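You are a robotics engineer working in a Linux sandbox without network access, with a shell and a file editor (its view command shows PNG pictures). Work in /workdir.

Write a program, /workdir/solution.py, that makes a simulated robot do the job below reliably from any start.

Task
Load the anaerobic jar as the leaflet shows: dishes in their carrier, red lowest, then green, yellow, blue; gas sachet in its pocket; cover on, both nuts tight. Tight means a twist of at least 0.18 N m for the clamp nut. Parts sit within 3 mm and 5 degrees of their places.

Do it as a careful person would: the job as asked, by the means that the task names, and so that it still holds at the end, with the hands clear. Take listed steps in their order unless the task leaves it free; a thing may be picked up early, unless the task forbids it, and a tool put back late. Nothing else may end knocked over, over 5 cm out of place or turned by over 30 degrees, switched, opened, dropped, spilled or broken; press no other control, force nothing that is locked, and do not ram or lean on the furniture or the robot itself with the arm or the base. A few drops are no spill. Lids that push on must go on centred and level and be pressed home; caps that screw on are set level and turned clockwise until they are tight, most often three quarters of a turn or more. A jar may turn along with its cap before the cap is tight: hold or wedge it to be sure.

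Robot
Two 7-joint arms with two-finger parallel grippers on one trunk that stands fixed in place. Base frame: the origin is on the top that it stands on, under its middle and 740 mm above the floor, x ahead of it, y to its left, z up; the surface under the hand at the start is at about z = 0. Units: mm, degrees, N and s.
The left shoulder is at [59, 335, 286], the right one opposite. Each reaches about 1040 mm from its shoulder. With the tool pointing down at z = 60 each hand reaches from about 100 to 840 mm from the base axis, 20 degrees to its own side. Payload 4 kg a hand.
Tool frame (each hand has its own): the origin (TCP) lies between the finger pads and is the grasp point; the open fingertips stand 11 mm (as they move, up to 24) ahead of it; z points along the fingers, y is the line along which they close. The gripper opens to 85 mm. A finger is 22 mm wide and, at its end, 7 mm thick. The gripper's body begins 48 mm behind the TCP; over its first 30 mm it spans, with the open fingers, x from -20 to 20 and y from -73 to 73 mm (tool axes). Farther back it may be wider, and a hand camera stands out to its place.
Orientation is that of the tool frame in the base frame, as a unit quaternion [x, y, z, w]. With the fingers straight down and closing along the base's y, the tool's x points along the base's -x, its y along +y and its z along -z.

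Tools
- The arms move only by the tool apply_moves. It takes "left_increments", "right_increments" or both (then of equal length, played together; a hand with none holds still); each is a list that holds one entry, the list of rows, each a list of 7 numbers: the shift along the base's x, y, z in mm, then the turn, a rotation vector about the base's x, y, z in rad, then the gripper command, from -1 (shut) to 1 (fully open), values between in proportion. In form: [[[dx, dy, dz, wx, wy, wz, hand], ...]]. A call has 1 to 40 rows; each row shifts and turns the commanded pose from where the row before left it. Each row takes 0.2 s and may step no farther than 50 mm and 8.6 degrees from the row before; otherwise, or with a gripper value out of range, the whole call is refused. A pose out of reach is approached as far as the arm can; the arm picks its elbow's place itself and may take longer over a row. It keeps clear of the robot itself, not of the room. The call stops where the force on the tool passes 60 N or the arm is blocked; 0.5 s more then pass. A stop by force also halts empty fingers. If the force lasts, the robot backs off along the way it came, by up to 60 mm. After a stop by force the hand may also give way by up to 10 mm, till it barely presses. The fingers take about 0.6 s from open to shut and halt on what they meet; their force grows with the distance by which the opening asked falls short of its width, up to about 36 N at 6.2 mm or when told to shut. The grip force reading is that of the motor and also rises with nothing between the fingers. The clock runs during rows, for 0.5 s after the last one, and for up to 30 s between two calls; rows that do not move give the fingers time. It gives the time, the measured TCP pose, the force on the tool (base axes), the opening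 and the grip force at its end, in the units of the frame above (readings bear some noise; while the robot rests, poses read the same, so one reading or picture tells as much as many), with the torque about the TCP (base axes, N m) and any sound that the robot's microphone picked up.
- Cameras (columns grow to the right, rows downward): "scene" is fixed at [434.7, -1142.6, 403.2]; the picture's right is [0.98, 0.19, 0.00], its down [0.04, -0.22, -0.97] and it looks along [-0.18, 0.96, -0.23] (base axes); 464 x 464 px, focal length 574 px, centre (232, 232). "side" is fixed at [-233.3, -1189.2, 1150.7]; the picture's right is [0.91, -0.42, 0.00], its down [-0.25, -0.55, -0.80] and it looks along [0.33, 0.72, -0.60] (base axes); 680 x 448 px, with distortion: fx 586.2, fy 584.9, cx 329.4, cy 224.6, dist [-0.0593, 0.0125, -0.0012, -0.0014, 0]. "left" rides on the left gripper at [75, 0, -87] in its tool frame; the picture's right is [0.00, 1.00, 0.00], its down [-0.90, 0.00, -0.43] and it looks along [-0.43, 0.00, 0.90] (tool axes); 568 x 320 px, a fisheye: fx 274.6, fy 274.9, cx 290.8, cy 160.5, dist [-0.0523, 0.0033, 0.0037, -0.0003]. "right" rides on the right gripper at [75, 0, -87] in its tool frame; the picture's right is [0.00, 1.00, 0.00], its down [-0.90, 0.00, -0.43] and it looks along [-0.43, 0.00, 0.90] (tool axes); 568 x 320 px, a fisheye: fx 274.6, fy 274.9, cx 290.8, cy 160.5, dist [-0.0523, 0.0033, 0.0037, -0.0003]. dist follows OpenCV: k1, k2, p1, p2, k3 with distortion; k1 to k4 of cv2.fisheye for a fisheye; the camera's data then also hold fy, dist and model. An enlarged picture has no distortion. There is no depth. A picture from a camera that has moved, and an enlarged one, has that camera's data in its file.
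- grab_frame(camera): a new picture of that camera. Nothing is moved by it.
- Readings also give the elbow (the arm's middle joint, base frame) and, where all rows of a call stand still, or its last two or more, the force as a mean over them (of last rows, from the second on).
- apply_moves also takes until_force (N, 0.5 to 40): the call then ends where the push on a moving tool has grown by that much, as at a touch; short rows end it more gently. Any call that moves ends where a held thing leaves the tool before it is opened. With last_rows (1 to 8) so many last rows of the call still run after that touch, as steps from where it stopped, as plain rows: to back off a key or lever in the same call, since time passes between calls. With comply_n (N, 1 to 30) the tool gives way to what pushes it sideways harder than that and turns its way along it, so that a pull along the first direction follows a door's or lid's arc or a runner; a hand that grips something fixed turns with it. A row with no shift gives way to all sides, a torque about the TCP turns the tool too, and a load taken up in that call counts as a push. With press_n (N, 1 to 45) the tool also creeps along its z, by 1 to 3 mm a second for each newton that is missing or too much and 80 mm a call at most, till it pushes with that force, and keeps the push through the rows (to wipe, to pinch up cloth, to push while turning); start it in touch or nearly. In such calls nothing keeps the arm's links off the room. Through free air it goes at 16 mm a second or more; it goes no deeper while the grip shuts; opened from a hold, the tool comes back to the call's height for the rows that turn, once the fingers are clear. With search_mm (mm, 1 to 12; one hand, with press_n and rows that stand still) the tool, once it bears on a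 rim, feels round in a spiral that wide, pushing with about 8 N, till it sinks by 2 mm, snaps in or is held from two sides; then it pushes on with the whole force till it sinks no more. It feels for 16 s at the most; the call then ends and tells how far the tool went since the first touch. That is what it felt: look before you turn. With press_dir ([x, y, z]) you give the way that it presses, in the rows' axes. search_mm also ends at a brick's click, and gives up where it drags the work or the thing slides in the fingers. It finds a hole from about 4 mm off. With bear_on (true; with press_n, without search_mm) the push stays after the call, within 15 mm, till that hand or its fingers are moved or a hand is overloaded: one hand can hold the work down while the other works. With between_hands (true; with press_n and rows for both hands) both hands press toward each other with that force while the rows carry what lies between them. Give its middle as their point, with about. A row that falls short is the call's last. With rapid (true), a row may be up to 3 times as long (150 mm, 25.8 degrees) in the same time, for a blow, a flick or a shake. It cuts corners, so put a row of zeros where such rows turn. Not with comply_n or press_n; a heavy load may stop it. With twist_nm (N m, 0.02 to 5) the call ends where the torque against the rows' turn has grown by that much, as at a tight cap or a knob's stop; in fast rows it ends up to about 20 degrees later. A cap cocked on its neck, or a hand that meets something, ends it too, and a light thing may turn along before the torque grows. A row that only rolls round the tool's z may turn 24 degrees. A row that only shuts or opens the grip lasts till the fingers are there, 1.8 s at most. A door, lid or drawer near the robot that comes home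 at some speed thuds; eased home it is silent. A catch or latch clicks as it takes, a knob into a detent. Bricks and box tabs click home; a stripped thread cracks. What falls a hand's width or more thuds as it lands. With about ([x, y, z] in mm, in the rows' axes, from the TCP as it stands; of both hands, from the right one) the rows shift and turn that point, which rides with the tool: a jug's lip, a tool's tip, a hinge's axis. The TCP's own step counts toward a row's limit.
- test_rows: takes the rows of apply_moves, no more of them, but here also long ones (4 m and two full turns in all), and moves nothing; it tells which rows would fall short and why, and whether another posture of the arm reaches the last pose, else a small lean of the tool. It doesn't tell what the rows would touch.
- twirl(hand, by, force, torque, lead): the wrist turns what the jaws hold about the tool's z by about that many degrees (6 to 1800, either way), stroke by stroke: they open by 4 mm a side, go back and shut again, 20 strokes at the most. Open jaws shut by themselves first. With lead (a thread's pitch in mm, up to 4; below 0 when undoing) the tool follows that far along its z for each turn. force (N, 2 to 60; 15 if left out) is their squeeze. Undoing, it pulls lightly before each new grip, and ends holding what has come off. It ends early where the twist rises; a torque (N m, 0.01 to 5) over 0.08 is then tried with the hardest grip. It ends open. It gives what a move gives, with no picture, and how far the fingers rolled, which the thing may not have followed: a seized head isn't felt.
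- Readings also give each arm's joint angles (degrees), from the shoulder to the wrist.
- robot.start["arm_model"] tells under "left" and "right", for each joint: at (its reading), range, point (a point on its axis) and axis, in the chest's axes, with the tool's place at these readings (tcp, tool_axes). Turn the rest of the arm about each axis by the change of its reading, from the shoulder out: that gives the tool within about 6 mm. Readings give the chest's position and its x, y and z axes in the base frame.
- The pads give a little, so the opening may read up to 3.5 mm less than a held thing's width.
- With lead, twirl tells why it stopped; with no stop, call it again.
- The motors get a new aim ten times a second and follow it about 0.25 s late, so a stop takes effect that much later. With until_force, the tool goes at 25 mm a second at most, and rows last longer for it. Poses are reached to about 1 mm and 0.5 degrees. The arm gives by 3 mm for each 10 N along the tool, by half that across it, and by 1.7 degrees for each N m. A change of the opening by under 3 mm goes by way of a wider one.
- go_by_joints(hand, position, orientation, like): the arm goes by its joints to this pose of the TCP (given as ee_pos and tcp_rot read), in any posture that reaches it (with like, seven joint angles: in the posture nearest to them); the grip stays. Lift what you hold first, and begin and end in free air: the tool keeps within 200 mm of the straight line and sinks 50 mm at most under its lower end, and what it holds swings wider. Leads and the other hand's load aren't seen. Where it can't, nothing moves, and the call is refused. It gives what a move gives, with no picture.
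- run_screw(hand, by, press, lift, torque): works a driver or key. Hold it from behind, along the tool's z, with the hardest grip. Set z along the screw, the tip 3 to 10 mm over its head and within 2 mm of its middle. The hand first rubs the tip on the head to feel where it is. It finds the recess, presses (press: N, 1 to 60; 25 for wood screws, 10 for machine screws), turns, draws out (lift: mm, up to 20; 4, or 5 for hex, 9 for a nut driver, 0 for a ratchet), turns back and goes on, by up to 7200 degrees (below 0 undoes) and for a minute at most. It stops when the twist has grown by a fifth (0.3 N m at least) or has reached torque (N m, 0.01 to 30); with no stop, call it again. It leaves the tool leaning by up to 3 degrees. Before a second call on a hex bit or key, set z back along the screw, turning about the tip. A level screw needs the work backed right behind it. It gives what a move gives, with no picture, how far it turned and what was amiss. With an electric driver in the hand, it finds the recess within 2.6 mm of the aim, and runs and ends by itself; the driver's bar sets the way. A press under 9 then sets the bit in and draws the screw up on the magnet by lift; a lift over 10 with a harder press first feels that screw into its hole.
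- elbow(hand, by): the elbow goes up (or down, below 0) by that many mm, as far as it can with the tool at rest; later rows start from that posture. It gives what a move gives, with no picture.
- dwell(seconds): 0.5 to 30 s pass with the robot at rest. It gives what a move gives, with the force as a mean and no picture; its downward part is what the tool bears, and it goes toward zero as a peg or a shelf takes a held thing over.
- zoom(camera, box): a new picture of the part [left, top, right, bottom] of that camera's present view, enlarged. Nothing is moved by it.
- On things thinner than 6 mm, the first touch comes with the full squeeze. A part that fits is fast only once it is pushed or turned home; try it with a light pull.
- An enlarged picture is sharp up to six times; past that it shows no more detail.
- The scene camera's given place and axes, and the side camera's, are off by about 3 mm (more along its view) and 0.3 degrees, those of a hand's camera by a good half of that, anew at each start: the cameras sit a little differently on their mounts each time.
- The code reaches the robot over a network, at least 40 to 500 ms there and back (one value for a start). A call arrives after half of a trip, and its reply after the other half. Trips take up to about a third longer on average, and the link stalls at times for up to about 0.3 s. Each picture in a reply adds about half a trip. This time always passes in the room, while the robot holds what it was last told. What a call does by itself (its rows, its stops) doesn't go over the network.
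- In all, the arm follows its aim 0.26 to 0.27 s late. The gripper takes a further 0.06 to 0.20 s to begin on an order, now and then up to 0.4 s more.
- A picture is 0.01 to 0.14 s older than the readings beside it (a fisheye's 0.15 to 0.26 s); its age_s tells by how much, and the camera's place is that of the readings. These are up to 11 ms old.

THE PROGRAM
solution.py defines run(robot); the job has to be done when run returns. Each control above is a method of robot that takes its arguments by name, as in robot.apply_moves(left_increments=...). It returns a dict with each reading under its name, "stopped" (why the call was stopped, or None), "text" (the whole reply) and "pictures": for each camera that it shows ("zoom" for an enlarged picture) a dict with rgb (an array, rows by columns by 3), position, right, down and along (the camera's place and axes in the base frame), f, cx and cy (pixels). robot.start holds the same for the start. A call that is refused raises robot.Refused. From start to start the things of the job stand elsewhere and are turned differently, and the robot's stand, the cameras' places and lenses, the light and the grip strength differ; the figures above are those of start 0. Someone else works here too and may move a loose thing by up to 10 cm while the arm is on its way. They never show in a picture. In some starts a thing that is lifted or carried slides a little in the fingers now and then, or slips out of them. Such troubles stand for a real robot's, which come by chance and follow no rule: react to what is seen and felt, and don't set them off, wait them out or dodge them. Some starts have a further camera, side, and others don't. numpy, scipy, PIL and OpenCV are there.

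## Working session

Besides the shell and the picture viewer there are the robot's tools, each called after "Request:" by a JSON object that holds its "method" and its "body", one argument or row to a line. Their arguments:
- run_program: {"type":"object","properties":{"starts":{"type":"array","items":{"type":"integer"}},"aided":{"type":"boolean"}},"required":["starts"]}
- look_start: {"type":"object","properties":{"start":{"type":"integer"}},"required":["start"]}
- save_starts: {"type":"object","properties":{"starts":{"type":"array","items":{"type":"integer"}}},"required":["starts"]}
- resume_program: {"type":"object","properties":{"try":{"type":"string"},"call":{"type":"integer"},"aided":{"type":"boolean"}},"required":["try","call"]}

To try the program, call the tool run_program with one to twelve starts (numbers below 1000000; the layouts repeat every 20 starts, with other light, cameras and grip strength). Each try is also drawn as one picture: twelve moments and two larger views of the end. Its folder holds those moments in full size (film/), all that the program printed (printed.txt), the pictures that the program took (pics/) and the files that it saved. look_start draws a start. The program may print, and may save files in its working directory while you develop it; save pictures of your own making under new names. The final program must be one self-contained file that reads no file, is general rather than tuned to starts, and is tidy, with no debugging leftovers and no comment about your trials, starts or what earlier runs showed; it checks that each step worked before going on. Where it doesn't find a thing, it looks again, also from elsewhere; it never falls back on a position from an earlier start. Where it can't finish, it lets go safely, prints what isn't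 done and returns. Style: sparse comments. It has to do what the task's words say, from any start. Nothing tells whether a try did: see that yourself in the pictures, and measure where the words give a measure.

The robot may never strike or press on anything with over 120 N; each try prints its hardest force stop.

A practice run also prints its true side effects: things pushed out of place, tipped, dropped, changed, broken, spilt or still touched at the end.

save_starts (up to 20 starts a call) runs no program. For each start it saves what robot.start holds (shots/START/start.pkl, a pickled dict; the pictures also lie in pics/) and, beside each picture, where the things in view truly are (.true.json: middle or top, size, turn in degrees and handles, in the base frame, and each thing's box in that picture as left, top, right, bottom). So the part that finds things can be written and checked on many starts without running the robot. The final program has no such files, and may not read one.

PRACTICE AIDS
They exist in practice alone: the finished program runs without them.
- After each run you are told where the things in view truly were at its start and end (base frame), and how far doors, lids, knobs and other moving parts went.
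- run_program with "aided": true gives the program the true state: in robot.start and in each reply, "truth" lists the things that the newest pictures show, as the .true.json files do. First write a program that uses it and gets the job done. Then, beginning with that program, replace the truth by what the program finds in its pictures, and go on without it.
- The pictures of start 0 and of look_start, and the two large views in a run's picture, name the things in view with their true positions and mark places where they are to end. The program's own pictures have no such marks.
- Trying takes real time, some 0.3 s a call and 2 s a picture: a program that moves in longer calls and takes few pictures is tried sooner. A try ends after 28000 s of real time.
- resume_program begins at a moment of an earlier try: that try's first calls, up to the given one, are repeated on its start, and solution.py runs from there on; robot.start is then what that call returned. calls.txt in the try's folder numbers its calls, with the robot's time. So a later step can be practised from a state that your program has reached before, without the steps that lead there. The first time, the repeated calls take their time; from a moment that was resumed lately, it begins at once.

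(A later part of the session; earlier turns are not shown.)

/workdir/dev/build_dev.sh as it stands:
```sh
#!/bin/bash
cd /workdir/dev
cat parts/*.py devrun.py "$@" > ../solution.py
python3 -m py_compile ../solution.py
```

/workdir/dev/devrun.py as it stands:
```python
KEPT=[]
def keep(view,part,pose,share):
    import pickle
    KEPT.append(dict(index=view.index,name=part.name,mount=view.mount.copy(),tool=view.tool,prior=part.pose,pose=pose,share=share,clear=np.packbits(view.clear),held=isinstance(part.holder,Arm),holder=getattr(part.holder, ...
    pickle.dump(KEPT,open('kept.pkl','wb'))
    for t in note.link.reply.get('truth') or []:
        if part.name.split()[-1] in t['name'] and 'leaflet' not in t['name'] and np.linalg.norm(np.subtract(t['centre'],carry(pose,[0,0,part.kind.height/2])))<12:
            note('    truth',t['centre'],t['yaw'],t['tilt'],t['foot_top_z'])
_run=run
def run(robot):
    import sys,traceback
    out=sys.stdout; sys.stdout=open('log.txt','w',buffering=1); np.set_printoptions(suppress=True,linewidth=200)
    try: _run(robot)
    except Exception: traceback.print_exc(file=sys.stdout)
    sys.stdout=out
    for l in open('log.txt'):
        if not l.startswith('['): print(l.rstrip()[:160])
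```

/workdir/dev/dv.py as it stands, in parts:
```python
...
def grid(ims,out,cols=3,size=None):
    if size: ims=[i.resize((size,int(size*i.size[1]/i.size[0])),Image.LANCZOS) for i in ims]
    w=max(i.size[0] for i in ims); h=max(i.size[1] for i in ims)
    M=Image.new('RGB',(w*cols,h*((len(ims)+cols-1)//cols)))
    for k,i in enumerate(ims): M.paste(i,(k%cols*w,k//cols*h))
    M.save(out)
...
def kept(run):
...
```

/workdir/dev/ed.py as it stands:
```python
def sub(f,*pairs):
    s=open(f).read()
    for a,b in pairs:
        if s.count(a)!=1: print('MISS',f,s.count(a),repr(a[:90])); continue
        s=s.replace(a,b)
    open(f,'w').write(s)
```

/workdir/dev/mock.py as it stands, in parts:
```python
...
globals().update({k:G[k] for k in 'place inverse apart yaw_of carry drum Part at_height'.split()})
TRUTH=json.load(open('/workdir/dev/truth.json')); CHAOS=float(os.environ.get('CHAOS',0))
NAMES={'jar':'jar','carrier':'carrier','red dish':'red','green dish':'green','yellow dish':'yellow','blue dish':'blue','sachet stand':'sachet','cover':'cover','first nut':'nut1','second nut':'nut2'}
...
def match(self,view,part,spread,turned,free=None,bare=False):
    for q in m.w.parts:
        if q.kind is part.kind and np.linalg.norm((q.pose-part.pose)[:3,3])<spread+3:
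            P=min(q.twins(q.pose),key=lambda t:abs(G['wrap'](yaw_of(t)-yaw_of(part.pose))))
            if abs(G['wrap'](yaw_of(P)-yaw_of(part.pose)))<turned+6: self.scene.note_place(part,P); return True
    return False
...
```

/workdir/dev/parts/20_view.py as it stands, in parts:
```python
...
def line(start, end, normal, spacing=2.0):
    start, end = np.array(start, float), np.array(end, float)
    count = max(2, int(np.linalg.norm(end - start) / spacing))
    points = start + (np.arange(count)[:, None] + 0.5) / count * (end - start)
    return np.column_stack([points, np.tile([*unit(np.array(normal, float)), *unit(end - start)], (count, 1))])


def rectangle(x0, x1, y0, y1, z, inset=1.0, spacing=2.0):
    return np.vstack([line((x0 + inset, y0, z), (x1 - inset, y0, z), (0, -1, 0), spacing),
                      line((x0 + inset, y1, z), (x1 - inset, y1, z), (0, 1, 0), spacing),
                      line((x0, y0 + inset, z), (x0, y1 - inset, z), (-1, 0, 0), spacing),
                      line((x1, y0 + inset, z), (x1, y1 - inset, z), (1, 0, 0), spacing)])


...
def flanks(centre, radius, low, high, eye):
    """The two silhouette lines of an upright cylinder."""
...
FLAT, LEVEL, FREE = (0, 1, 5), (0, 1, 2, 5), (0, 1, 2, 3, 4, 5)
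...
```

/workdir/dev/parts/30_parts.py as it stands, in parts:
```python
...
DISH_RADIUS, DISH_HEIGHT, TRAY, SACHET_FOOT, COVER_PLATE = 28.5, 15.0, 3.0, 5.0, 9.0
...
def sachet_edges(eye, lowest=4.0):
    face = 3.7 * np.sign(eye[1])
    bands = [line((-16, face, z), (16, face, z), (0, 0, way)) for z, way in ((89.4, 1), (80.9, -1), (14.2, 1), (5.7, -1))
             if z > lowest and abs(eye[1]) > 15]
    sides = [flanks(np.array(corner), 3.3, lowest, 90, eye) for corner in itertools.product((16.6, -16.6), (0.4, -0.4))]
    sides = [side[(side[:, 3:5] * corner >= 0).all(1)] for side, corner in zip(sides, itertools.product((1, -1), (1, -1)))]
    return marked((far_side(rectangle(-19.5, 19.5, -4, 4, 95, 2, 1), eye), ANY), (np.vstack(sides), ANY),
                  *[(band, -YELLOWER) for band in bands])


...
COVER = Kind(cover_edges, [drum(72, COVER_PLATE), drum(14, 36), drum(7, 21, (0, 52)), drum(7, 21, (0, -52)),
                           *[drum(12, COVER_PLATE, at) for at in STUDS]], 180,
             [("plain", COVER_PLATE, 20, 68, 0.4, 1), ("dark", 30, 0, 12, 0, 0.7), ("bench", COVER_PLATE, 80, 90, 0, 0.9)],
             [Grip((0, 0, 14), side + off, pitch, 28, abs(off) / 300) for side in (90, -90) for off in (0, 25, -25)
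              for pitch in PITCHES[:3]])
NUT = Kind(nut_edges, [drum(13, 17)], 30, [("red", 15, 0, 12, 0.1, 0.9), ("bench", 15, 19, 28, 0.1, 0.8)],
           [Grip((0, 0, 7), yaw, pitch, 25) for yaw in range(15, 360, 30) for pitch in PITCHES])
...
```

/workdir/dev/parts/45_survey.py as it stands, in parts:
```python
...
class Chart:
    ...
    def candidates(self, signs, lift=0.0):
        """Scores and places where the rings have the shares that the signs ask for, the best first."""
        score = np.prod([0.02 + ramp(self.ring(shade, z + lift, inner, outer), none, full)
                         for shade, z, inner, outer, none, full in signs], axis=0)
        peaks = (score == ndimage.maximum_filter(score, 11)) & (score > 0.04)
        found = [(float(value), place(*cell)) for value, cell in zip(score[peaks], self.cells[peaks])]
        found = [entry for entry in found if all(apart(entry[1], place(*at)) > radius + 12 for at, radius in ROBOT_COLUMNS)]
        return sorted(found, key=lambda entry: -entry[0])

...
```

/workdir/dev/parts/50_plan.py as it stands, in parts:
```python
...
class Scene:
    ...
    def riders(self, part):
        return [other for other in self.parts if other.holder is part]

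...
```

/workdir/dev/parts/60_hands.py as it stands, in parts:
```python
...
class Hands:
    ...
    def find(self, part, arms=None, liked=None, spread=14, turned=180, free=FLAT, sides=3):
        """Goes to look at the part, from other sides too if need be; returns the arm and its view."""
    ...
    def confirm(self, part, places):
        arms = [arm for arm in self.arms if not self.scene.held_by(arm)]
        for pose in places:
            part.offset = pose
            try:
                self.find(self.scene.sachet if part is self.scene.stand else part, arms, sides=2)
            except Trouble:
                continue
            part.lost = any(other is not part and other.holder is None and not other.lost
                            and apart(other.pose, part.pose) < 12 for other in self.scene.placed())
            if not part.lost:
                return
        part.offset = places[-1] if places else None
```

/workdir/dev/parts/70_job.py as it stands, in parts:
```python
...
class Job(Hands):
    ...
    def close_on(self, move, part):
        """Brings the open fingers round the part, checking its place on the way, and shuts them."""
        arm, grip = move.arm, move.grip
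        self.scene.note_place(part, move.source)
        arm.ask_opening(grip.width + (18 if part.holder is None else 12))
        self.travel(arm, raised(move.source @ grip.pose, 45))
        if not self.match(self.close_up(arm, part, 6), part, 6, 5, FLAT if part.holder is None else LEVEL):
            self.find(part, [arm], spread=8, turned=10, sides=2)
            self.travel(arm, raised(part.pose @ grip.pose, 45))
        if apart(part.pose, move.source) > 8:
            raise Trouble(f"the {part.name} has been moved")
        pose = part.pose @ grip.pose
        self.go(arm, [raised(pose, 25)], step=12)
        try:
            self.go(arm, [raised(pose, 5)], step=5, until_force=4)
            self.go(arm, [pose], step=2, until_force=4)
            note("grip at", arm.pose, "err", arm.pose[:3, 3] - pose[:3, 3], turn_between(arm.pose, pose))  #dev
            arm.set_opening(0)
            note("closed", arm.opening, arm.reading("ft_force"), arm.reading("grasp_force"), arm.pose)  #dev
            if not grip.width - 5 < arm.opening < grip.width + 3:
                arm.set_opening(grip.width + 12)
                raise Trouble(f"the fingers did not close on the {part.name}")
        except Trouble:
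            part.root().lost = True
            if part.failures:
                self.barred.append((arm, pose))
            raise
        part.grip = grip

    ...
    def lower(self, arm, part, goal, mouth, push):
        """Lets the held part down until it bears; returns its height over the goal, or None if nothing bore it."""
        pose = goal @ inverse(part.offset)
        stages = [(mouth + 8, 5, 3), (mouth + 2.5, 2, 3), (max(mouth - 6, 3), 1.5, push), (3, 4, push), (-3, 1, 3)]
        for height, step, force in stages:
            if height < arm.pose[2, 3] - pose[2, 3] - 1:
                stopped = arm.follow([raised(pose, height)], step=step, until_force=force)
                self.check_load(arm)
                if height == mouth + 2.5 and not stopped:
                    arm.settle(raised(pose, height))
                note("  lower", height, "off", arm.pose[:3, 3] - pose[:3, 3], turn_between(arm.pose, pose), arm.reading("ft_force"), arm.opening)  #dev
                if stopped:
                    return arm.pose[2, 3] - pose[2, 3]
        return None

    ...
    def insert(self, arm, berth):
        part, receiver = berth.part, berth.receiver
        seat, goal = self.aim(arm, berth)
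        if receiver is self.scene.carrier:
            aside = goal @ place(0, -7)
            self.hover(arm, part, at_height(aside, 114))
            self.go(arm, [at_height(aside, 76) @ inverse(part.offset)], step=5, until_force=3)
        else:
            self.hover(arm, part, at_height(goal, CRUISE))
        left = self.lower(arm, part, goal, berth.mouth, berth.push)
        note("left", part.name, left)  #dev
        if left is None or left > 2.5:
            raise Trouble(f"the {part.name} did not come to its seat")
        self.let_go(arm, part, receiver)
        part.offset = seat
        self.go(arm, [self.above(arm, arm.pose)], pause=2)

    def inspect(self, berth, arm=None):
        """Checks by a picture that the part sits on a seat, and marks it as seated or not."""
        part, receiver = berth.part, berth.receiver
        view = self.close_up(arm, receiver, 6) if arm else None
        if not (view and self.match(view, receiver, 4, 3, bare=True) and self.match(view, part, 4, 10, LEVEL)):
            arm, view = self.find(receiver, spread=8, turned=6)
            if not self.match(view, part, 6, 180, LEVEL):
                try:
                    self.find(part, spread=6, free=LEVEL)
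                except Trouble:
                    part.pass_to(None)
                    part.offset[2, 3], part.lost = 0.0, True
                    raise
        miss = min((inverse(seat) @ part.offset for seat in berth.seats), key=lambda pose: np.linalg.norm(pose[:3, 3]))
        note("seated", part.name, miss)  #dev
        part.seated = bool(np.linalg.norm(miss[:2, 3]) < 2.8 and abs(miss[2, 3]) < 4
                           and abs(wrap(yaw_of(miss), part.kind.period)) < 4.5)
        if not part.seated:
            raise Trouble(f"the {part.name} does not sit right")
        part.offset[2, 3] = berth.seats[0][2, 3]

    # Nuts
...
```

View /workdir/start0/pics/000_side.png

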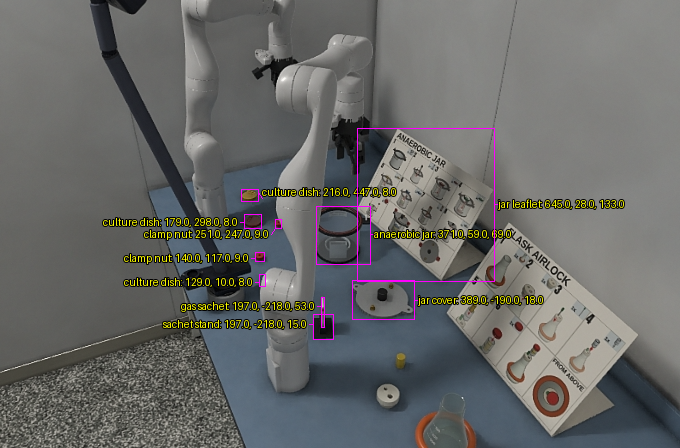

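```bash
cd /workdir/dev; cat > /tmp/e1.py <<'EOF'
import sys; sys.path.insert(0,'/workdir/dev')
from ed import sub
sub('parts/30_parts.py',
('''    face = 3.7 * np.sign(eye[1])
    bands = [line((-16, face, z), (16, face, z), (0, 0, way)) for z, way in ((89.4, 1), (80.9, -1), (14.2, 1), (5.7, -1))
             if z > lowest and abs(eye[1]) > 15]
    sides = [flanks(np.array(corner), 3.3, lowest, 90, eye) for corner in itertools.product((16.6, -16.6), (0.4, -0.4))]
''','''    face = 3.3 * np.sign(eye[1])
    bands = [line((-16, face, z), (16, face, z), (0, 0, way)) for z, way in ((88.7, 1), (80, -1), (15.2, 1), (6.55, -1))
             if z > lowest and abs(eye[1]) > 15]
    sides = [flanks(np.array(corner), 2.0, lowest, 90, eye) for corner in itertools.product((17.9, -17.9), (1.05, -1.05))]
'''),
('rectangle(-19.5, 19.5, -4, 4, 95, 2, 1)','rectangle(-19.5, 19.5, -3.55, 3.55, 94.7, 2, 1)'))
sub('parts/45_survey.py',
('''        peaks = (score == ndimage.maximum_filter(score, 11)) & (score > 0.04)
''','''        smooth = ndimage.gaussian_filter(score, 1.0)
        peaks = (smooth == ndimage.maximum_filter(smooth, 11)) & (score > 0.04)
'''))
sub('parts/70_job.py',
('FLAT if part.holder is None else LEVEL):','FLAT if part.holder in (None, self.scene.stand) else LEVEL):'),
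('(3, 4, push), (-3, 1, 3)]','(4, 4, push), (-6, 1, 3)]'),
('if height == mouth + 2.5 and not stopped:','if height == mouth + 2.5 and not stopped and part.kind in (COVER, NUT):'),
('if left is None or left > 2.5:','if left is None or left > 3.5:'),
('self.match(view, part, 4, 10, LEVEL)):','self.match(view, part, 4, 10)):'),
('''            if not self.match(view, part, 6, 180, LEVEL):
                try:
                    self.find(part, spread=6, free=LEVEL)''','''            if not self.match(view, part, 6, 180):
                try:
                    self.find(part, spread=6)'''),
('''np.linalg.norm(miss[:2, 3]) < 2.8 and abs(miss[2, 3]) < 4
                           and abs''','''np.linalg.norm(miss[:2, 3]) < 2.8 and abs'''),
('''        part.offset[2, 3] = berth.seats[0][2, 3]
''',''),
)
sub('parts/60_hands.py',
('''                self.find(self.scene.sachet if part is self.scene.stand else part, arms, sides=2)
            except Trouble:
                continue
''','''                self.find(self.scene.sachet if part is self.scene.stand else part, arms,
                          free=FLAT if all(arm.calibrated for arm in arms) else LEVEL, sides=2)
            except Trouble:
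                continue
            for thing, z in ((part, 0.0), *[(rider, SACHET_FOOT) for rider in self.scene.riders(self.scene.stand)]):
                thing.offset[2, 3] = z
'''))
EOF
python3 /tmp/e1.py; ./build_dev.sh; for i in 0 5 10 15; do (CHAOS=1 python3 mock.py $i $((i+1)) $((i+2)) $((i+3)) $((i+4)) > /tmp/mk$i.txt 2>&1 &) ; done; sleep 240; cat /tmp/mk{0,5,10,15}.txt | cut -c1-220; nproc
```

```text
== 0
Trying again: the red dish slipped out of the fingers.
Trying again: the yellow dish slipped out of the fingers.
Trying again: the yellow dish slipped out of the fingers.
Trying again: the second nut slipped out of the fingers.
The jar is loaded and closed.
   True 1023 s 111 pics 661 calls 4 detours 0 15 ['slip red dish', 'moved second nut', 'slip yellow dish', 'slip yellow dish', 'moved sachet stand', 'slip second nut', 'moved sachet stand']
== 1
Trying again: not found: second nut.
Trying again: the blue dish slipped out of the fingers.
Trying again: the cover slipped out of the fingers.
Trying again: the jar is not where it was expected.
Trying again: not found: jar.
Trying again: not found: jar.
Trying again: not found: jar.
Trying again: not found: jar.
Trying again: not found: jar.
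Trying again: not found: jar.
Trying again: not found: jar.
Trying again: not found: jar.
Trying again: not found: jar.
Trying again: not found: jar.
Trying again: not found: jar.
Trying again: not found: jar.
Not done: the cover is not in its place; the first nut is not in its place; the second nut is not in its place; the first nut is not tight; the second nut is no
   False 1202 s 237 pics 912 calls 2 detours 0 21 ['moved second nut', 'slip blue dish', 'moved second nut', 'slip cover', 'moved jar', 'moved second nut', 'moved second nut', 'moved second nut']
== 2
Trying again: the red dish slipped out of the fingers.
Trying again: the blue dish slipped out of the fingers.
Trying again: the blue dish slipped out of the fingers.
Trying again: the carrier slipped out of the fingers.
Trying again: the jar is not where it was expected.
Trying again: the carrier is not where it was expected.
Trying again: the carrier is not where it was expected.
Trying again: the carrier is not where it was expected.
Trying again: the carrier is not where it was expected.
Trying again: the carrier is not where it was expected.
Trying again: the carrier is not where it was expected.
Trying again: the carrier is not where it was expected.
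Trying again: the carrier is not where it was expected.
Trying again: the carrier is not where it was expected.
Trying again: the carrier is not where it was expected.
Trying again: the carrier is not where it was expected.
Not done: the carrier is not in its place; the sachet is not in its place; the cover is not in its place; the first nut is not in its place; the second nut is n
   False 1195 s 227 pics 884 calls 3 detours 0 22 ['slip red dish', 'slip blue dish', 'slip blue dish', 'slip carrier', 'moved jar', 'moved jar', 'moved second nut', 'moved jar', 'moved second nut', 'moved second nut']
== 3
Trying again: the second nut is not where it was expected.
The jar is loaded and closed.
   True 753 s 76 pics 473 calls 0 detours 0 8 ['moved second nut', 'moved second nut']
== 4
Trying again: the blue dish slipped out of the fingers.
Trying again: the blue dish slipped out of the fingers.
Trying again: the carrier slipped out of the fingers.
Trying again: the fingers did not close on the first nut.
Trying again: the second nut slipped out of the fingers.
Trying again: not found: second nut.
Trying again: the fingers did not close on the second nut.
Trying again: the jar is not where it was expected.
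The jar is loaded and closed.
   True 1160 s 139 pics 769 calls 2 detours 0 11 ['slip blue dish', 'slip blue dish', 'slip carrier', 'moved jar', 'slip second nut', 'moved second nut', 'moved sachet stand', 'moved jar']
== 5
Trying again: not found: green dish.
Trying again: the blue dish slipped out of the fingers.
The jar is loaded and closed.
   True 829 s 88 pics 540 calls 2 detours 0 13 ['moved green dish', 'slip blue dish']
== 6
Trying again: the yellow dish slipped out of the fingers.
Trying again: the yellow dish slipped out of the fingers.
Trying again: the carrier slipped out of the fingers.
Trying again: the first nut slipped out of the fingers.
Trying again: the jar is not where it was expected.
Trying again: the second nut is not where it was expected.
Trying again: the fingers did not close on the second nut.
Trying again: the jar is not where it was expected.
The jar is loaded and closed.
   True 1187 s 151 pics 799 calls 2 detours 1 20 ['moved sachet stand', 'slip yellow dish', 'slip yellow dish', 'slip carrier', 'slip first nut', 'moved jar', 'moved jar', 'moved second nut', 'moved jar', 'moved jar']
== 7
Trying again: the blue dish slipped out of the fingers.
Trying again: the carrier slipped out of the fingers.
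Trying again: the cover is not where it was expected.
Trying again: the second nut slipped out of the fingers.
The jar is loaded and closed.
   True 1009 s 112 pics 650 calls 4 detours 0 15 ['slip blue dish', 'slip carrier', 'moved cover', 'slip second nut']
== 8
Trying again: not found: yellow dish.
Trying again: the yellow dish slipped out of the fingers.
Trying again: the carrier slipped out of the fingers.
The jar is loaded and closed.
   True 947 s 100 pics 611 calls 4 detours 0 15 ['moved yellow dish', 'slip yellow dish', 'slip carrier']
== 9
Trying again: the yellow dish slipped out of the fingers.
Trying again: the yellow dish slipped out of the fingers.
Trying again: the blue dish slipped out of the fingers.
Trying again: the sachet is not where it was expected.
Trying again: the cover is not where it was expected.
Trying again: the first nut slipped out of the fingers.
Trying again: the second nut is not where it was expected.
The jar is loaded and closed.
   True 1147 s 144 pics 755 calls 1 detours 0 12 ['moved carrier', 'moved second nut', 'moved cover', 'slip yellow dish', 'slip yellow dish', 'slip blue dish', 'moved sachet stand', 'moved cover', 'slip first nut', 'move
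== 10
Trying again: the red dish slipped out of the fingers.
Trying again: the red dish slipped out of the fingers.
Trying again: the green dish slipped out of the fingers.
Trying again: the green dish slipped out of the fingers.
Trying again: the green dish slipped out of the fingers.
Trying again: the blue dish slipped out of the fingers.
The jar is loaded and closed.
   True 1086 s 127 pics 716 calls 2 detours 0 15 ['slip red dish', 'slip red dish', 'slip green dish', 'slip green dish', 'moved sachet stand', 'slip green dish', 'slip blue dish']
== 11
Trying again: the red dish slipped out of the fingers.
Trying again: the red dish slipped out of the fingers.
Trying again: the first nut is not where it was expected.
Trying again: the second nut is not where it was expected.
The jar is loaded and closed.
   True 946 s 111 pics 619 calls 3 detours 0 14 ['moved carrier', 'slip red dish', 'slip red dish', 'moved first nut', 'moved first nut', 'moved sachet stand', 'moved second nut']
== 12
Trying again: not found: sachet stand.
Trying again: the carrier slipped out of the fingers.
Trying again: the carrier slipped out of the fingers.
Trying again: the cover slipped out of the fingers.
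Trying again: the jar is not where it was expected.
The jar is loaded and closed.
   True 983 s 124 pics 668 calls 1 detours 0 12 ['moved blue dish', 'moved sachet stand', 'moved jar', 'slip carrier', 'moved jar', 'slip carrier', 'slip cover', 'moved first nut', 'moved jar']
== 13
Trying again: the carrier is not where it was expected.
Trying again: the first nut is not where it was expected.
Trying again: the fingers did not close on the first nut.
Trying again: the jar is not where it was expected.
Trying again: the jar is not where it was expected.
The jar is loaded and closed.
   True 985 s 119 pics 648 calls 3 detours 0 16 ['moved yellow dish', 'moved carrier', 'moved first nut', 'moved second nut', 'moved sachet stand', 'moved jar', 'moved jar', 'moved sachet stand', 'moved sachet stand']
== 14
Trying again: the green dish slipped out of the fingers.
Trying again: the blue dish slipped out of the fingers.
Trying again: the blue dish slipped out of the fingers.
Trying again: the first nut slipped out of the fingers.
The jar is loaded and closed.
   True 949 s 107 pics 625 calls 0 detours 1 16 ['slip green dish', 'moved first nut', 'slip blue dish', 'slip blue dish', 'slip first nut']
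== 15
Trying again: the red dish slipped out of the fingers.
Trying again: the blue dish slipped out of the fingers.
Trying again: the carrier slipped out of the fingers.
The jar is loaded and closed.
   True 962 s 100 pics 616 calls 5 detours 0 21 ['moved jar', 'slip red dish', 'slip blue dish', 'slip carrier']
== 16
Trying again: not found: yellow dish.
Trying again: the green dish slipped out of the fingers.
Trying again: the cover slipped out of the fingers.
Trying again: the fingers did not close on the first nut.
Trying again: the jar is not where it was expected.
The jar is loaded and closed.
   True 935 s 108 pics 612 calls 0 detours 0 10 ['moved yellow dish', 'moved blue dish', 'slip green dish', 'slip cover', 'moved cover', 'moved cover', 'moved jar', 'moved jar']
== 17
Trying again: the red dish slipped out of the fingers.
Trying again: the green dish slipped out of the fingers.
Trying again: the blue dish slipped out of the fingers.
Trying again: the carrier slipped out of the fingers.
Trying again: the carrier slipped out of the fingers.
Trying again: the carrier slipped out of the fingers.
Trying again: the fingers did not close on the first nut.
Trying again: the second nut slipped out of the fingers.
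Trying again: the fingers did not close on the second nut.
Trying again: the jar is not where it was expected.
Trying again: the jar is not where it was expected.
Trying again: not found: jar.
The jar is loaded and closed.
   True 1436 s 189 pics 964 calls 4 detours 0 21 ['slip red dish', 'slip green dish', 'slip blue dish', 'slip carrier', 'slip carrier', 'slip carrier', 'moved jar', 'slip second nut', 'moved jar', 'moved jar', 'moved jar
== 18
Trying again: the red dish slipped out of the fingers.
Trying again: the carrier slipped out of the fingers.
Trying again: the cover slipped out of the fingers.
Trying again: the second nut is not where it was expected.
The jar is loaded and closed.
   True 935 s 108 pics 619 calls 2 detours 0 11 ['slip red dish', 'slip carrier', 'slip cover', 'moved second nut']
== 19
Trying again: the sachet is not where it was expected.
Trying again: the first nut slipped out of the fingers.
The jar is loaded and closed.
   True 783 s 86 pics 514 calls 0 detours 0 9 ['moved sachet stand', 'slip first nut']
2
```

```bash
cd /workdir/dev; grep -n "min(seat\|np.linalg.norm(miss" parts/70_job.py; grep -vE " at \[|lower|guesses" /tmp/mocklog1.txt | sed -n '60,110p' | cut -c1-200; echo; grep -vE " at \[|lower" /tmp/mocklog2.txt | tail -40 | cut -c1-200
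```

```text
232:        part.seated = bool(np.linalg.norm(miss[:2, 3]) < 2.8 and abs(wrap(yaw_of(miss), part.kind.period)) < 4.5)
[386 563s] plan cover 1.0 ('left', 0)
[395 580s] closed 27.9 [0.7, 0.3, 0.8] 0.1 [447.0, -190.0, 37.9, 165.0, 0.0]
[402 588s] in hand cover pic 86 moved [0.0, 0.0, 0.0] [0.0, 0.0, 0.0] share 0.9
[408 597s]    STOP apply_moves force
[408 597s] left cover 0.0
Trying again: the jar is not where it was expected.
Trying again: not found: jar.
Trying again: not found: jar.
Trying again: not found: jar.
Trying again: not found: jar.
Trying again: not found: jar.
Trying again: not found: jar.
Trying again: not found: jar.
Trying again: not found: jar.
Trying again: not found: jar.
Trying again: not found: jar.
Trying again: not found: jar.
Trying again: not found: jar.
Not done: the cover is not in its place; the first nut is not in its place; the second nut is not in its place; the first nut is not tight; the second nut is not tight.

[665 911s] guesses second nut [(1.0, [305.39870838444244, 156.22127342239628])]
[665 911s] guesses sachet stand [(1.0, [248.0, -275.0])]
[668 915s] plan carrier 0.9 ('left', 0)
Trying again: the carrier is not where it was expected.
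[705 963s] guesses jar [(1.0, [292.5693365280351, -19.37688258295759])]
[705 963s] guesses cover [(1.0, [393.0, -286.0])]
[705 963s] guesses first nut [(1.0, [169.0, -219.0])]
[705 963s] guesses second nut [(1.0, [305.39870838444244, 156.22127342239628])]
[705 963s] guesses sachet stand [(1.0, [248.0, -275.0])]
[708 966s] plan carrier 0.9 ('left', 0)
Trying again: the carrier is not where it was expected.
[745 1014s] guesses jar [(1.0, [292.5693365280351, -19.37688258295759])]
[745 1014s] guesses cover [(1.0, [393.0, -286.0])]
[745 1014s] guesses first nut [(1.0, [169.0, -219.0])]
[745 1014s] guesses second nut [(1.0, [305.39870838444244, 156.22127342239628])]
[745 1014s] guesses sachet stand [(1.0, [248.0, -275.0])]
[748 1017s] plan carrier 0.9 ('left', 0)
Trying again: the carrier is not where it was expected.
[785 1066s] guesses jar [(1.0, [292.5693365280351, -19.37688258295759])]
[785 1066s] guesses cover [(1.0, [393.0, -286.0])]
[785 1066s] guesses first nut [(1.0, [169.0, -219.0]), (0.5, [308.6989682399863, 213.1611247932296])]
[785 1066s] guesses second nut [(1.0, [308.6989682399863, 213.1611247932296])]
[785 1066s] guesses sachet stand [(1.0, [248.0, -275.0])]
[793 1078s] plan carrier 0.9 ('left', 0)
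Trying again: the carrier is not where it was expected.
[828 1121s] guesses jar [(1.0, [292.5693365280351, -19.37688258295759])]
[828 1121s] guesses cover [(1.0, [393.0, -286.0])]
[828 1121s] guesses first nut [(1.0, [169.0, -219.0])]
[828 1121s] guesses second nut [(1.0, [308.6989682399863, 213.1611247932296])]
[828 1121s] guesses sachet stand [(1.0, [248.0, -275.0])]
[831 1124s] plan carrier 0.9 ('left', 0)
Trying again: the carrier is not where it was expected.
[868 1172s] guesses jar [(1.0, [292.5693365280351, -19.37688258295759])]
[868 1172s] guesses cover [(1.0, [393.0, -286.0])]
[868 1172s] guesses first nut [(1.0, [169.0, -219.0])]
[868 1172s] guesses second nut [(1.0, [306.186839704453, 215.04289513025427])]
[868 1172s] guesses sachet stand [(1.0, [248.0, -275.0])]
[871 1175s] plan carrier 0.9 ('left', 0)
Trying again: the carrier is not where it was expected.
Not done: the carrier is not in its place; the sachet is not in its place; the cover is not in its place; the first nut is not in its place; the second nut is not in its place; the first nut is not ti
```

```bash
cd /workdir/dev; cat > skip_dishes.py <<'EOF'
_init=Job.__init__
def _ini(self,robot):
    _init(self,robot); self.berths=self.berths[5:]
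Job.__init__=_ini
EOF
./build_dev.sh skip_dishes.py
```

```text
(no output)
```

Request:
{"method": "run_program", "body": {
  "starts": [41],
  "aided": true
}}

```text
start 41: the program ran to its end; ended at 1600 s after 952 calls; force stops 0; side effects: none; picture: runs/015_start41/film.png
truly, at the start (base frame, mm): anaerobic jar middle [367.0, 107.0, 69.0], turned 70.0 degrees; dish carrier middle [327.0, 389.0, 50.0], turned -15.0 degrees; culture dish middle [187.0, 264.0, 8.0], turned -46.0 degrees; culture dish middle [474.0, 337.0, 8.0], turned -156.0 degrees; culture dish middle [172.0, 142.0, 8.0], turned 13.0 degrees; culture dish middle [190.0, -61.0, 8.0], turned -26.0 degrees; gas sachet middle [234.0, -192.0, 53.0], turned -91.0 degrees; jar cover middle [447.0, -190.0, 18.0], turned -105.0 degrees; clamp nut middle [533.0, 51.0, 9.0], turned -125.0 degrees; clamp nut middle [352.0, 295.0, 9.0], turned 75.0 degrees; jar leaflet middle [692.0, 109.0, 133.0], turned -86.0 degrees; sachet stand middle [234.0, -192.0, 15.0], turned -91.0 degrees; float bell middle [370.0, -360.0, 18.0], turned -90.0 degrees
truly, at the end (base frame, mm): anaerobic jar middle [367.0, 106.0, 69.0], turned 70.0 degrees; dish carrier middle [327.0, 389.0, 50.0], turned -15.0 degrees; culture dish middle [187.0, 264.0, 8.0], turned -46.0 degrees; culture dish middle [474.0, 337.0, 8.0], turned -156.0 degrees; culture dish middle [172.0, 142.0, 8.0], turned 13.0 degrees; culture dish middle [190.0, -61.0, 8.0], turned -26.0 degrees; gas sachet middle [330.0, 119.0, 56.0], turned 71.0 degrees; jar cover middle [367.0, 106.0, 136.0], turned -109.0 degrees; clamp nut middle [533.0, 51.0, 9.0], turned -125.0 degrees; clamp nut middle [352.0, 295.0, 9.0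], turned 75.0 degrees; float bell middle [370.0, -360.0, 18.0], turned -90.0 degrees; silicone bung middle [290.0, -440.0, 16.0], turned -90.0 degrees; sachet stand middle [234.0, -192.0, 15.0], turned -91.0 degrees; fermentation flask middle [340.0, -600.0, 83.0], turned -90.0 degrees
Trying again: the jar is not where it was expected.
Trying again: not found: jar.
Trying again: not found: jar.
Trying again: not found: jar.
Trying again: not found: jar.
Trying again: not found: jar.
Trying again: not found: jar.
Trying again: not found: jar.
Trying again: not found: jar.
Trying again: not found: jar.
Trying again: not found: jar.
Trying again: not found: jar.
Trying again: not found: jar.
Trying again: not found: jar.
Trying again: not found: jar.
Trying again: not found: jar.
Not done: the cover is not in its place; the first nut is not in its place; the second nut is not in its place; the first nut is not tight; the second nut is no
```

```bash
cd /workdir; grep -vE " at \[|guesses" runs/015_start41/log.txt | head -90 | cut -c1-210
```

```text
[3 8s] unwound [289.7, 329.8, 400.0, 89.84, 0.11] [0.1, -11.6, 0.4, 99.4, 0.0, 92.2, 90.4]
[4 11s] unwound [289.5, -330.0, 399.7, -90.16, 0.26] [1.0, -11.7, 1.2, 99.6, 0.0, 92.0, 90.2]
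[33 48s] match second nut pic 9 [352.32, 294.46, 1.42, 14.83, 0.0] share 0.97 [0.69, 0.97, 0.97, 0.69] was [354.0, 297.0, 0.0, 0.0, 0.0]
[33 48s]     truth [352.0, 295.0, 9.0] 75.0 0 [0.0, 17.0]
[36 51s] match carrier pic 10 [326.02, 385.28, 2.33, -15.66, 0.0] share 0.82 [0.43, 0.71, 0.82, 0.68] was [327.0, 384.0, 0.0, 0.0, 0.0]
[36 51s]     truth [327.0, 389.0, 50.0] -15.0 0 [0.0, 100.0]
[39 55s] match green dish pic 11 [473.61, 336.16, 1.7, -156.06, 0.0] share 0.96 [0.58, 0.96, 0.96, 0.31] was [474.0, 333.0, 0.0, 0.0, 0.0]
[39 55s]     truth [474.0, 337.0, 8.0] -156.0 0 [0.0, 15.0]
[42 59s] match jar pic 12 [366.02, 106.53, 1.68, 70.24, 0.0] share 0.9 [0.55, 0.9, 0.56, 0.75] was [366.0, 105.0, 0.0, 0.0, 0.0]
[42 59s]     truth [367.0, 107.0, 69.0] 70.0 0 [0.0, 138.0]
[45 63s] match first nut pic 13 [532.77, 50.27, 1.7, -5.21, 0.0] share 1.0 [1.0, 1.0, 1.0, 0.66] was [534.0, 51.0, 0.0, 0.0, 0.0]
[45 63s]     truth [533.0, 51.0, 9.0] -125.0 0 [0.0, 17.0]
[48 70s] match cover pic 14 [446.18, -190.56, 2.41, 74.64, 0.0] share 1.0 [0.48, 1.0, 0.34, 0.51] was [447.0, -189.0, 0.0, 0.0, 0.0]
[48 70s]     truth [447.0, -190.0, 18.0] -105.0 0 [0.0, 36.0]
[53 80s] match sachet pic 15 [233.03, -183.53, 16.94, -90.55, 0.0] share 0.99 [0.2, 0.99, 0.99, 0.99] was [237.0, -189.0, 5.0, -0.0, 0.0]
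[56 83s] match blue dish pic 16 [188.52, -60.91, -1.59, -25.99, 0.0] share 1.0 [0.22, 1.0, 0.51, 0.48] was [195.0, -60.0, 0.0, 0.0, 0.0]
[56 83s]     truth [190.0, -61.0, 8.0] -26.0 0 [0.0, 15.0]
[59 87s] match yellow dish pic 17 [169.87, 142.05, -1.05, 12.64, 0.0] share 1.0 [0.39, 1.0, 0.7, 0.56] was [174.0, 141.0, 0.0, 0.0, 0.0]
[59 87s]     truth [172.0, 142.0, 8.0] 13.0 0 [0.0, 15.0]
[64 96s] match red dish pic 18 [186.97, 264.84, 1.9, -45.53, 0.0] share 1.0 [0.68, 1.0, 0.71, 0.69] was [189.0, 264.0, 0.0, 0.0, 0.0]
[64 96s]     truth [187.0, 264.0, 8.0] -46.0 0 [0.0, 15.0]
[67 102s] match jar pic 19 [366.57, 106.34, 2.15, 70.15, 0.0] share 0.81 [0.8, 0.81, 0.69, 0.39] was [366.02, 106.53, 0.0, 70.24, 0.0]
[67 102s]     truth [367.0, 107.0, 69.0] 70.0 0 [0.0, 138.0]
[70 107s] match jar pic 20 [366.64, 107.05, 2.0, 70.19, 0.0] share 0.9 [0.9, 0.9, 0.27, 0.9] was [366.57, 106.34, 0.0, 70.15, 0.0]
[70 107s]     truth [367.0, 107.0, 69.0] 70.0 0 [0.0, 138.0]
[73 112s] match jar pic 21 [365.84, 106.35, 1.83, 70.18, 0.0] share 0.92 [0.92, 0.91, 0.28, 0.65] was [366.64, 107.05, 0.0, 70.19, 0.0]
[73 112s]     truth [367.0, 107.0, 69.0] 70.0 0 [0.0, 138.0]
[73 112s] calibrated left [0.28, -0.06, 1.35, 0.27, 0.02, 0.17] [366.4, 106.53, 0.0, 69.99, 0.0] 0.95
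[78 122s] match jar pic 22 [367.16, 104.86, -0.89, 70.14, 0.0] share 0.94 [0.94, 0.93, 0.93, 0.93] was [366.4, 106.53, 0.0, 69.99, 0.0]
[78 122s]     truth [367.0, 107.0, 69.0] 70.0 0 [0.0, 138.0]
[81 127s] match jar pic 23 [364.41, 106.33, -0.93, 70.06, 0.0] share 0.9 [0.81, 0.9, 0.9, 0.88] was [367.16, 104.86, 0.0, 70.14, 0.0]
[81 127s]     truth [367.0, 107.0, 69.0] 70.0 0 [0.0, 138.0]
[84 132s] match jar pic 24 [367.22, 108.26, -0.82, 70.11, 0.0] share 0.92 [0.91, 0.91, 0.3, 0.92] was [364.41, 106.33, 0.0, 70.06, 0.0]
[84 132s]     truth [367.0, 107.0, 69.0] 70.0 0 [0.0, 138.0]
[84 132s] calibrated right [2.1, 1.03, -0.91, 0.17, -0.04, -0.06] [366.23, 106.51, 0.0, 70.18, 0.0] 0.96
[84 132s] plan sachet 0.79 ('left', -14)
[89 143s] match sachet pic 25 [233.5, -191.48, 5.0, -91.41, 0.0] share 1.0 [0.5, 1.0, 0.55, 0.5] was [233.03, -183.53, 5.0, -90.55, 0.0]
[89 143s]     truth [234.0, -192.0, 53.0] -91.0 0 [5.0, 100.0]
[93 149s] closed 40.2 [-0.8, -0.6, 1.0] 29.6 [221.1, -190.8, 111.0, -1.28, 14.14]
[97 158s] match jar pic 26 [366.43, 106.21, 0.0, 69.98, 0.0] share 0.95 [0.94, 0.94, 0.95, 0.94] was [366.23, 106.51, 0.0, 70.18, 0.0]
[97 158s]     truth [367.0, 107.0, 69.0] 70.0 0 [0.0, 138.0]
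[100 160s]     truth [329.0, 119.0, 197.0] 70.0 0 [149.0, 245.0]
[100 160s] in hand sachet pic 27 moved [-1.15, 0.27, 0.7] [0.02, 0.04, -0.33] share 1.0
[102 165s]   lower 61 off [0.19, 0.38, 62.51] [0.35, 0.35, 0.07] [0.1, 0.4, -0.4] 40.2
[103 167s]   lower 55.5 off [0.09, -0.22, 55.11] [0.0, -0.3, 0.11] [0.1, -0.2, 0.3] 40.2
[104 169s]   lower 47 off [0.39, 0.08, 46.81] [-0.15, 0.09, 0.23] [-0.1, -0.2, -0.3] 40.2
[105 172s]   lower 4 off [-0.31, -0.22, 2.81] [-0.15, 0.09, 0.23] [-0.4, 1.3, 0.2] 40.2
[106 173s]    STOP apply_moves stopped in row 6 (left hand): the force on the tool changed by as much as was asked; the commanded pose now li
[106 173s]   lower -6 off [0.29, -0.12, -0.39] [0.05, -0.41, -0.27] [0.2, 0.1, 1.1] 40.2
[106 173s] left sachet -0.39
[110 178s] match jar pic 28 [366.06, 106.38, 0.0, 70.0, 0.0] share 0.83 [0.83, 0.83, 0.83, 0.18] was [366.43, 106.21, 0.0, 69.98, 0.0]
[110 178s]     truth [367.0, 107.0, 69.0] 70.0 0 [0.0, 138.0]
[110 178s] match sachet pic 28 [330.36, 119.11, 8.0, 69.81, 0.0] share 0.9 [0.9, 0.9, 0.69, 0.37] was [329.41, 119.71, 8.0, 70.0, 0.0]
[110 178s]     truth [330.0, 120.0, 56.0] 70.0 0 [8.0, 103.0]
[110 178s] seated sachet [-0.24, -1.09, 0.0, -0.2, 0.0]
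[110 178s] plan cover 1.0 ('left', 0)
[113 183s] match cover pic 29 [446.89, -190.01, 0.0, 74.49, 0.0] share 0.85 [0.83, 0.82, 0.37, 0.85] was [446.18, -190.56, 0.0, 74.64, 0.0]
[113 183s]     truth [447.0, -190.0, 18.0] -105.0 0 [0.0, 36.0]
[117 189s] closed 28.1 [0.2, 0.8, 0.4] 30.0 [445.2, -189.9, 38.4, 164.49, 0.11]
[121 195s] match jar pic 30 [366.89, 105.9, 0.0, 70.68, 0.0] share 0.77 [0.7, 0.7, 0.77, 0.29] was [366.06, 106.38, 0.0, 70.0, 0.0]
[121 195s]     truth [367.0, 107.0, 69.0] 70.0 0 [0.0, 138.0]
[124 198s]     truth [366.0, 106.0, 168.0] -109.0 0 [150.0, 187.0]
[124 198s] in hand cover pic 31 moved [-0.53, 0.24, -1.21] [-0.09, 0.07, -0.08] share 0.93
[126 200s]   lower 28.0 off [-0.8, -0.01, 28.51] [-0.21, 0.2, -0.17] [-0.2, -0.4, -2.7] 28.1
[129 203s]   lower 22.5 off [-0.1, -0.11, 22.11] [-0.1, 0.19, -0.17] [-0.3, -0.1, -1.8] 28.1
[130 205s]   lower 14.0 off [-0.2, -0.21, 13.21] [-0.31, -0.36, 0.19] [-1.9, 0.5, -2.5] 28.1
[131 206s]   lower 4 off [-0.3, -0.01, 3.11] [0.2, -0.1, 0.19] [-0.1, 0.7, -1.5] 28.1
[132 208s]    STOP apply_moves stopped in row 4 (left hand): the force on the tool changed by as much as was asked; the commanded pose now li
[132 208s]   lower -6 off [-0.2, 0.29, 1.11] [0.13, 0.15, 0.05] [-1.4, 0.2, -1.9] 28.1
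[132 208s] left cover 1.11
[136 212s] match jar pic 32 [366.43, 106.88, 0.0, 70.32, 0.0] share 0.12 [0.12, 0.12, 0.12, 0.11] was [366.89, 105.9, 0.0, 70.68, 0.0]
[136 212s]     truth [367.0, 106.0, 69.0] 70.0 0 [0.0, 138.0]
[139 215s] match jar pic 33 [366.69, 106.06, 0.0, 70.18, 0.0] share 0.11 [0.1, 0.06, 0.11, 0.08] was [366.89, 105.9, 0.0, 70.68, 0.0]
[139 215s]     truth [367.0, 106.0, 69.0] 70.0 0 [0.0, 138.0]
[142 218s] match jar pic 34 [373.96, 110.69, 0.0, 74.25, 0.0] share 0.1 [0.06, 0.1, 0.08, 0.08] was [366.89, 105.9, 0.0, 70.68, 0.0]
[142 218s]     truth [367.0, 106.0, 69.0] 70.0 0 [0.0, 138.0]
[145 223s] match jar pic 35 [368.36, 98.1, 0.0, 67.16, 0.0] share 0.08 [0.08, 0.08, 0.07, 0.08] was [366.89, 105.9, 0.0, 70.68, 0.0]
[145 223s]     truth [367.0, 106.0, 69.0] 70.0 0 [0.0, 138.0]
Trying again: the jar is not where it was expected.
[176 266s] match jar pic 44 [361.0, 114.24, 0.0, -90.77, 0.0] share 0.09 [0.02, 0.08, 0.05, 0.09] was [369.0, 105.0, 0.0, 0.0, 0.0]
[176 266s]     truth [367.0, 106.0, 69.0] 70.0 0 [0.0, 138.0]
[181 276s] match jar pic 45 [361.7, 109.91, 0.0, 59.35, 0.0] share 0.09 [0.02, 0.09, 0.06, 0.07] was [369.0, 105.0, 0.0, 0.0, 0.0]
[181 276s]     truth [367.0, 106.0, 69.0] 70.0 0 [0.0, 138.0]
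[186 284s] match jar pic 46 [681.44, -125.42, 0.0, 0.63, 0.0] share 0.09 [0.09, 0.07, 0.04, 0.06] was [681.0, -123.0, 0.0, 0.0, 0.0]
[189 293s] match jar pic 47 [690.39, -114.96, 0.0, 176.29, 0.0] share 0.1 [0.03, 0.08, 0.1, 0.09] was [681.0, -123.0, 0.0, 0.0, 0.0]
[194 305s] match jar pic 48 [366.27, 106.17, 0.0, 70.25, 0.0] share 0.11 [0.11, 0.08, 0.1, 0.08] was [366.89, 105.9, 0.0, 70.68, 0.0]
[194 305s]     truth [367.0, 106.0, 69.0] 70.0 0 [0.0, 138.0]
[199 315s] match jar pic 49 [366.75, 105.98, 0.0, 70.4, 0.0] share 0.11 [0.11, 0.09, 0.08, 0.1] was [366.89, 105.9, 0.0, 70.68, 0.0]
[199 315s]     truth [367.0, 106.0, 69.0] 70.0 0 [0.0, 138.0]
Trying again: not found: jar.
```

```bash
cd /workdir/dev; cat > /tmp/v1.py <<'EOF'
import sys; sys.path.insert(0,'/workdir/dev')
from dv import *
ks=[k for k in kept(15) if k['index'] in (30,31,32,33,34,35)]
ims=[Image.fromarray(k['view'].rgb.astype(np.uint8)) for k in ks]
print([i.size for i in ims])
grid(ims,'/workdir/pics/m.png',3,size=520)
EOF
python3 /tmp/v1.py
```

```text
[(568, 568), (568, 568), (568, 568), (568, 568), (568, 568), (568, 568)]
```

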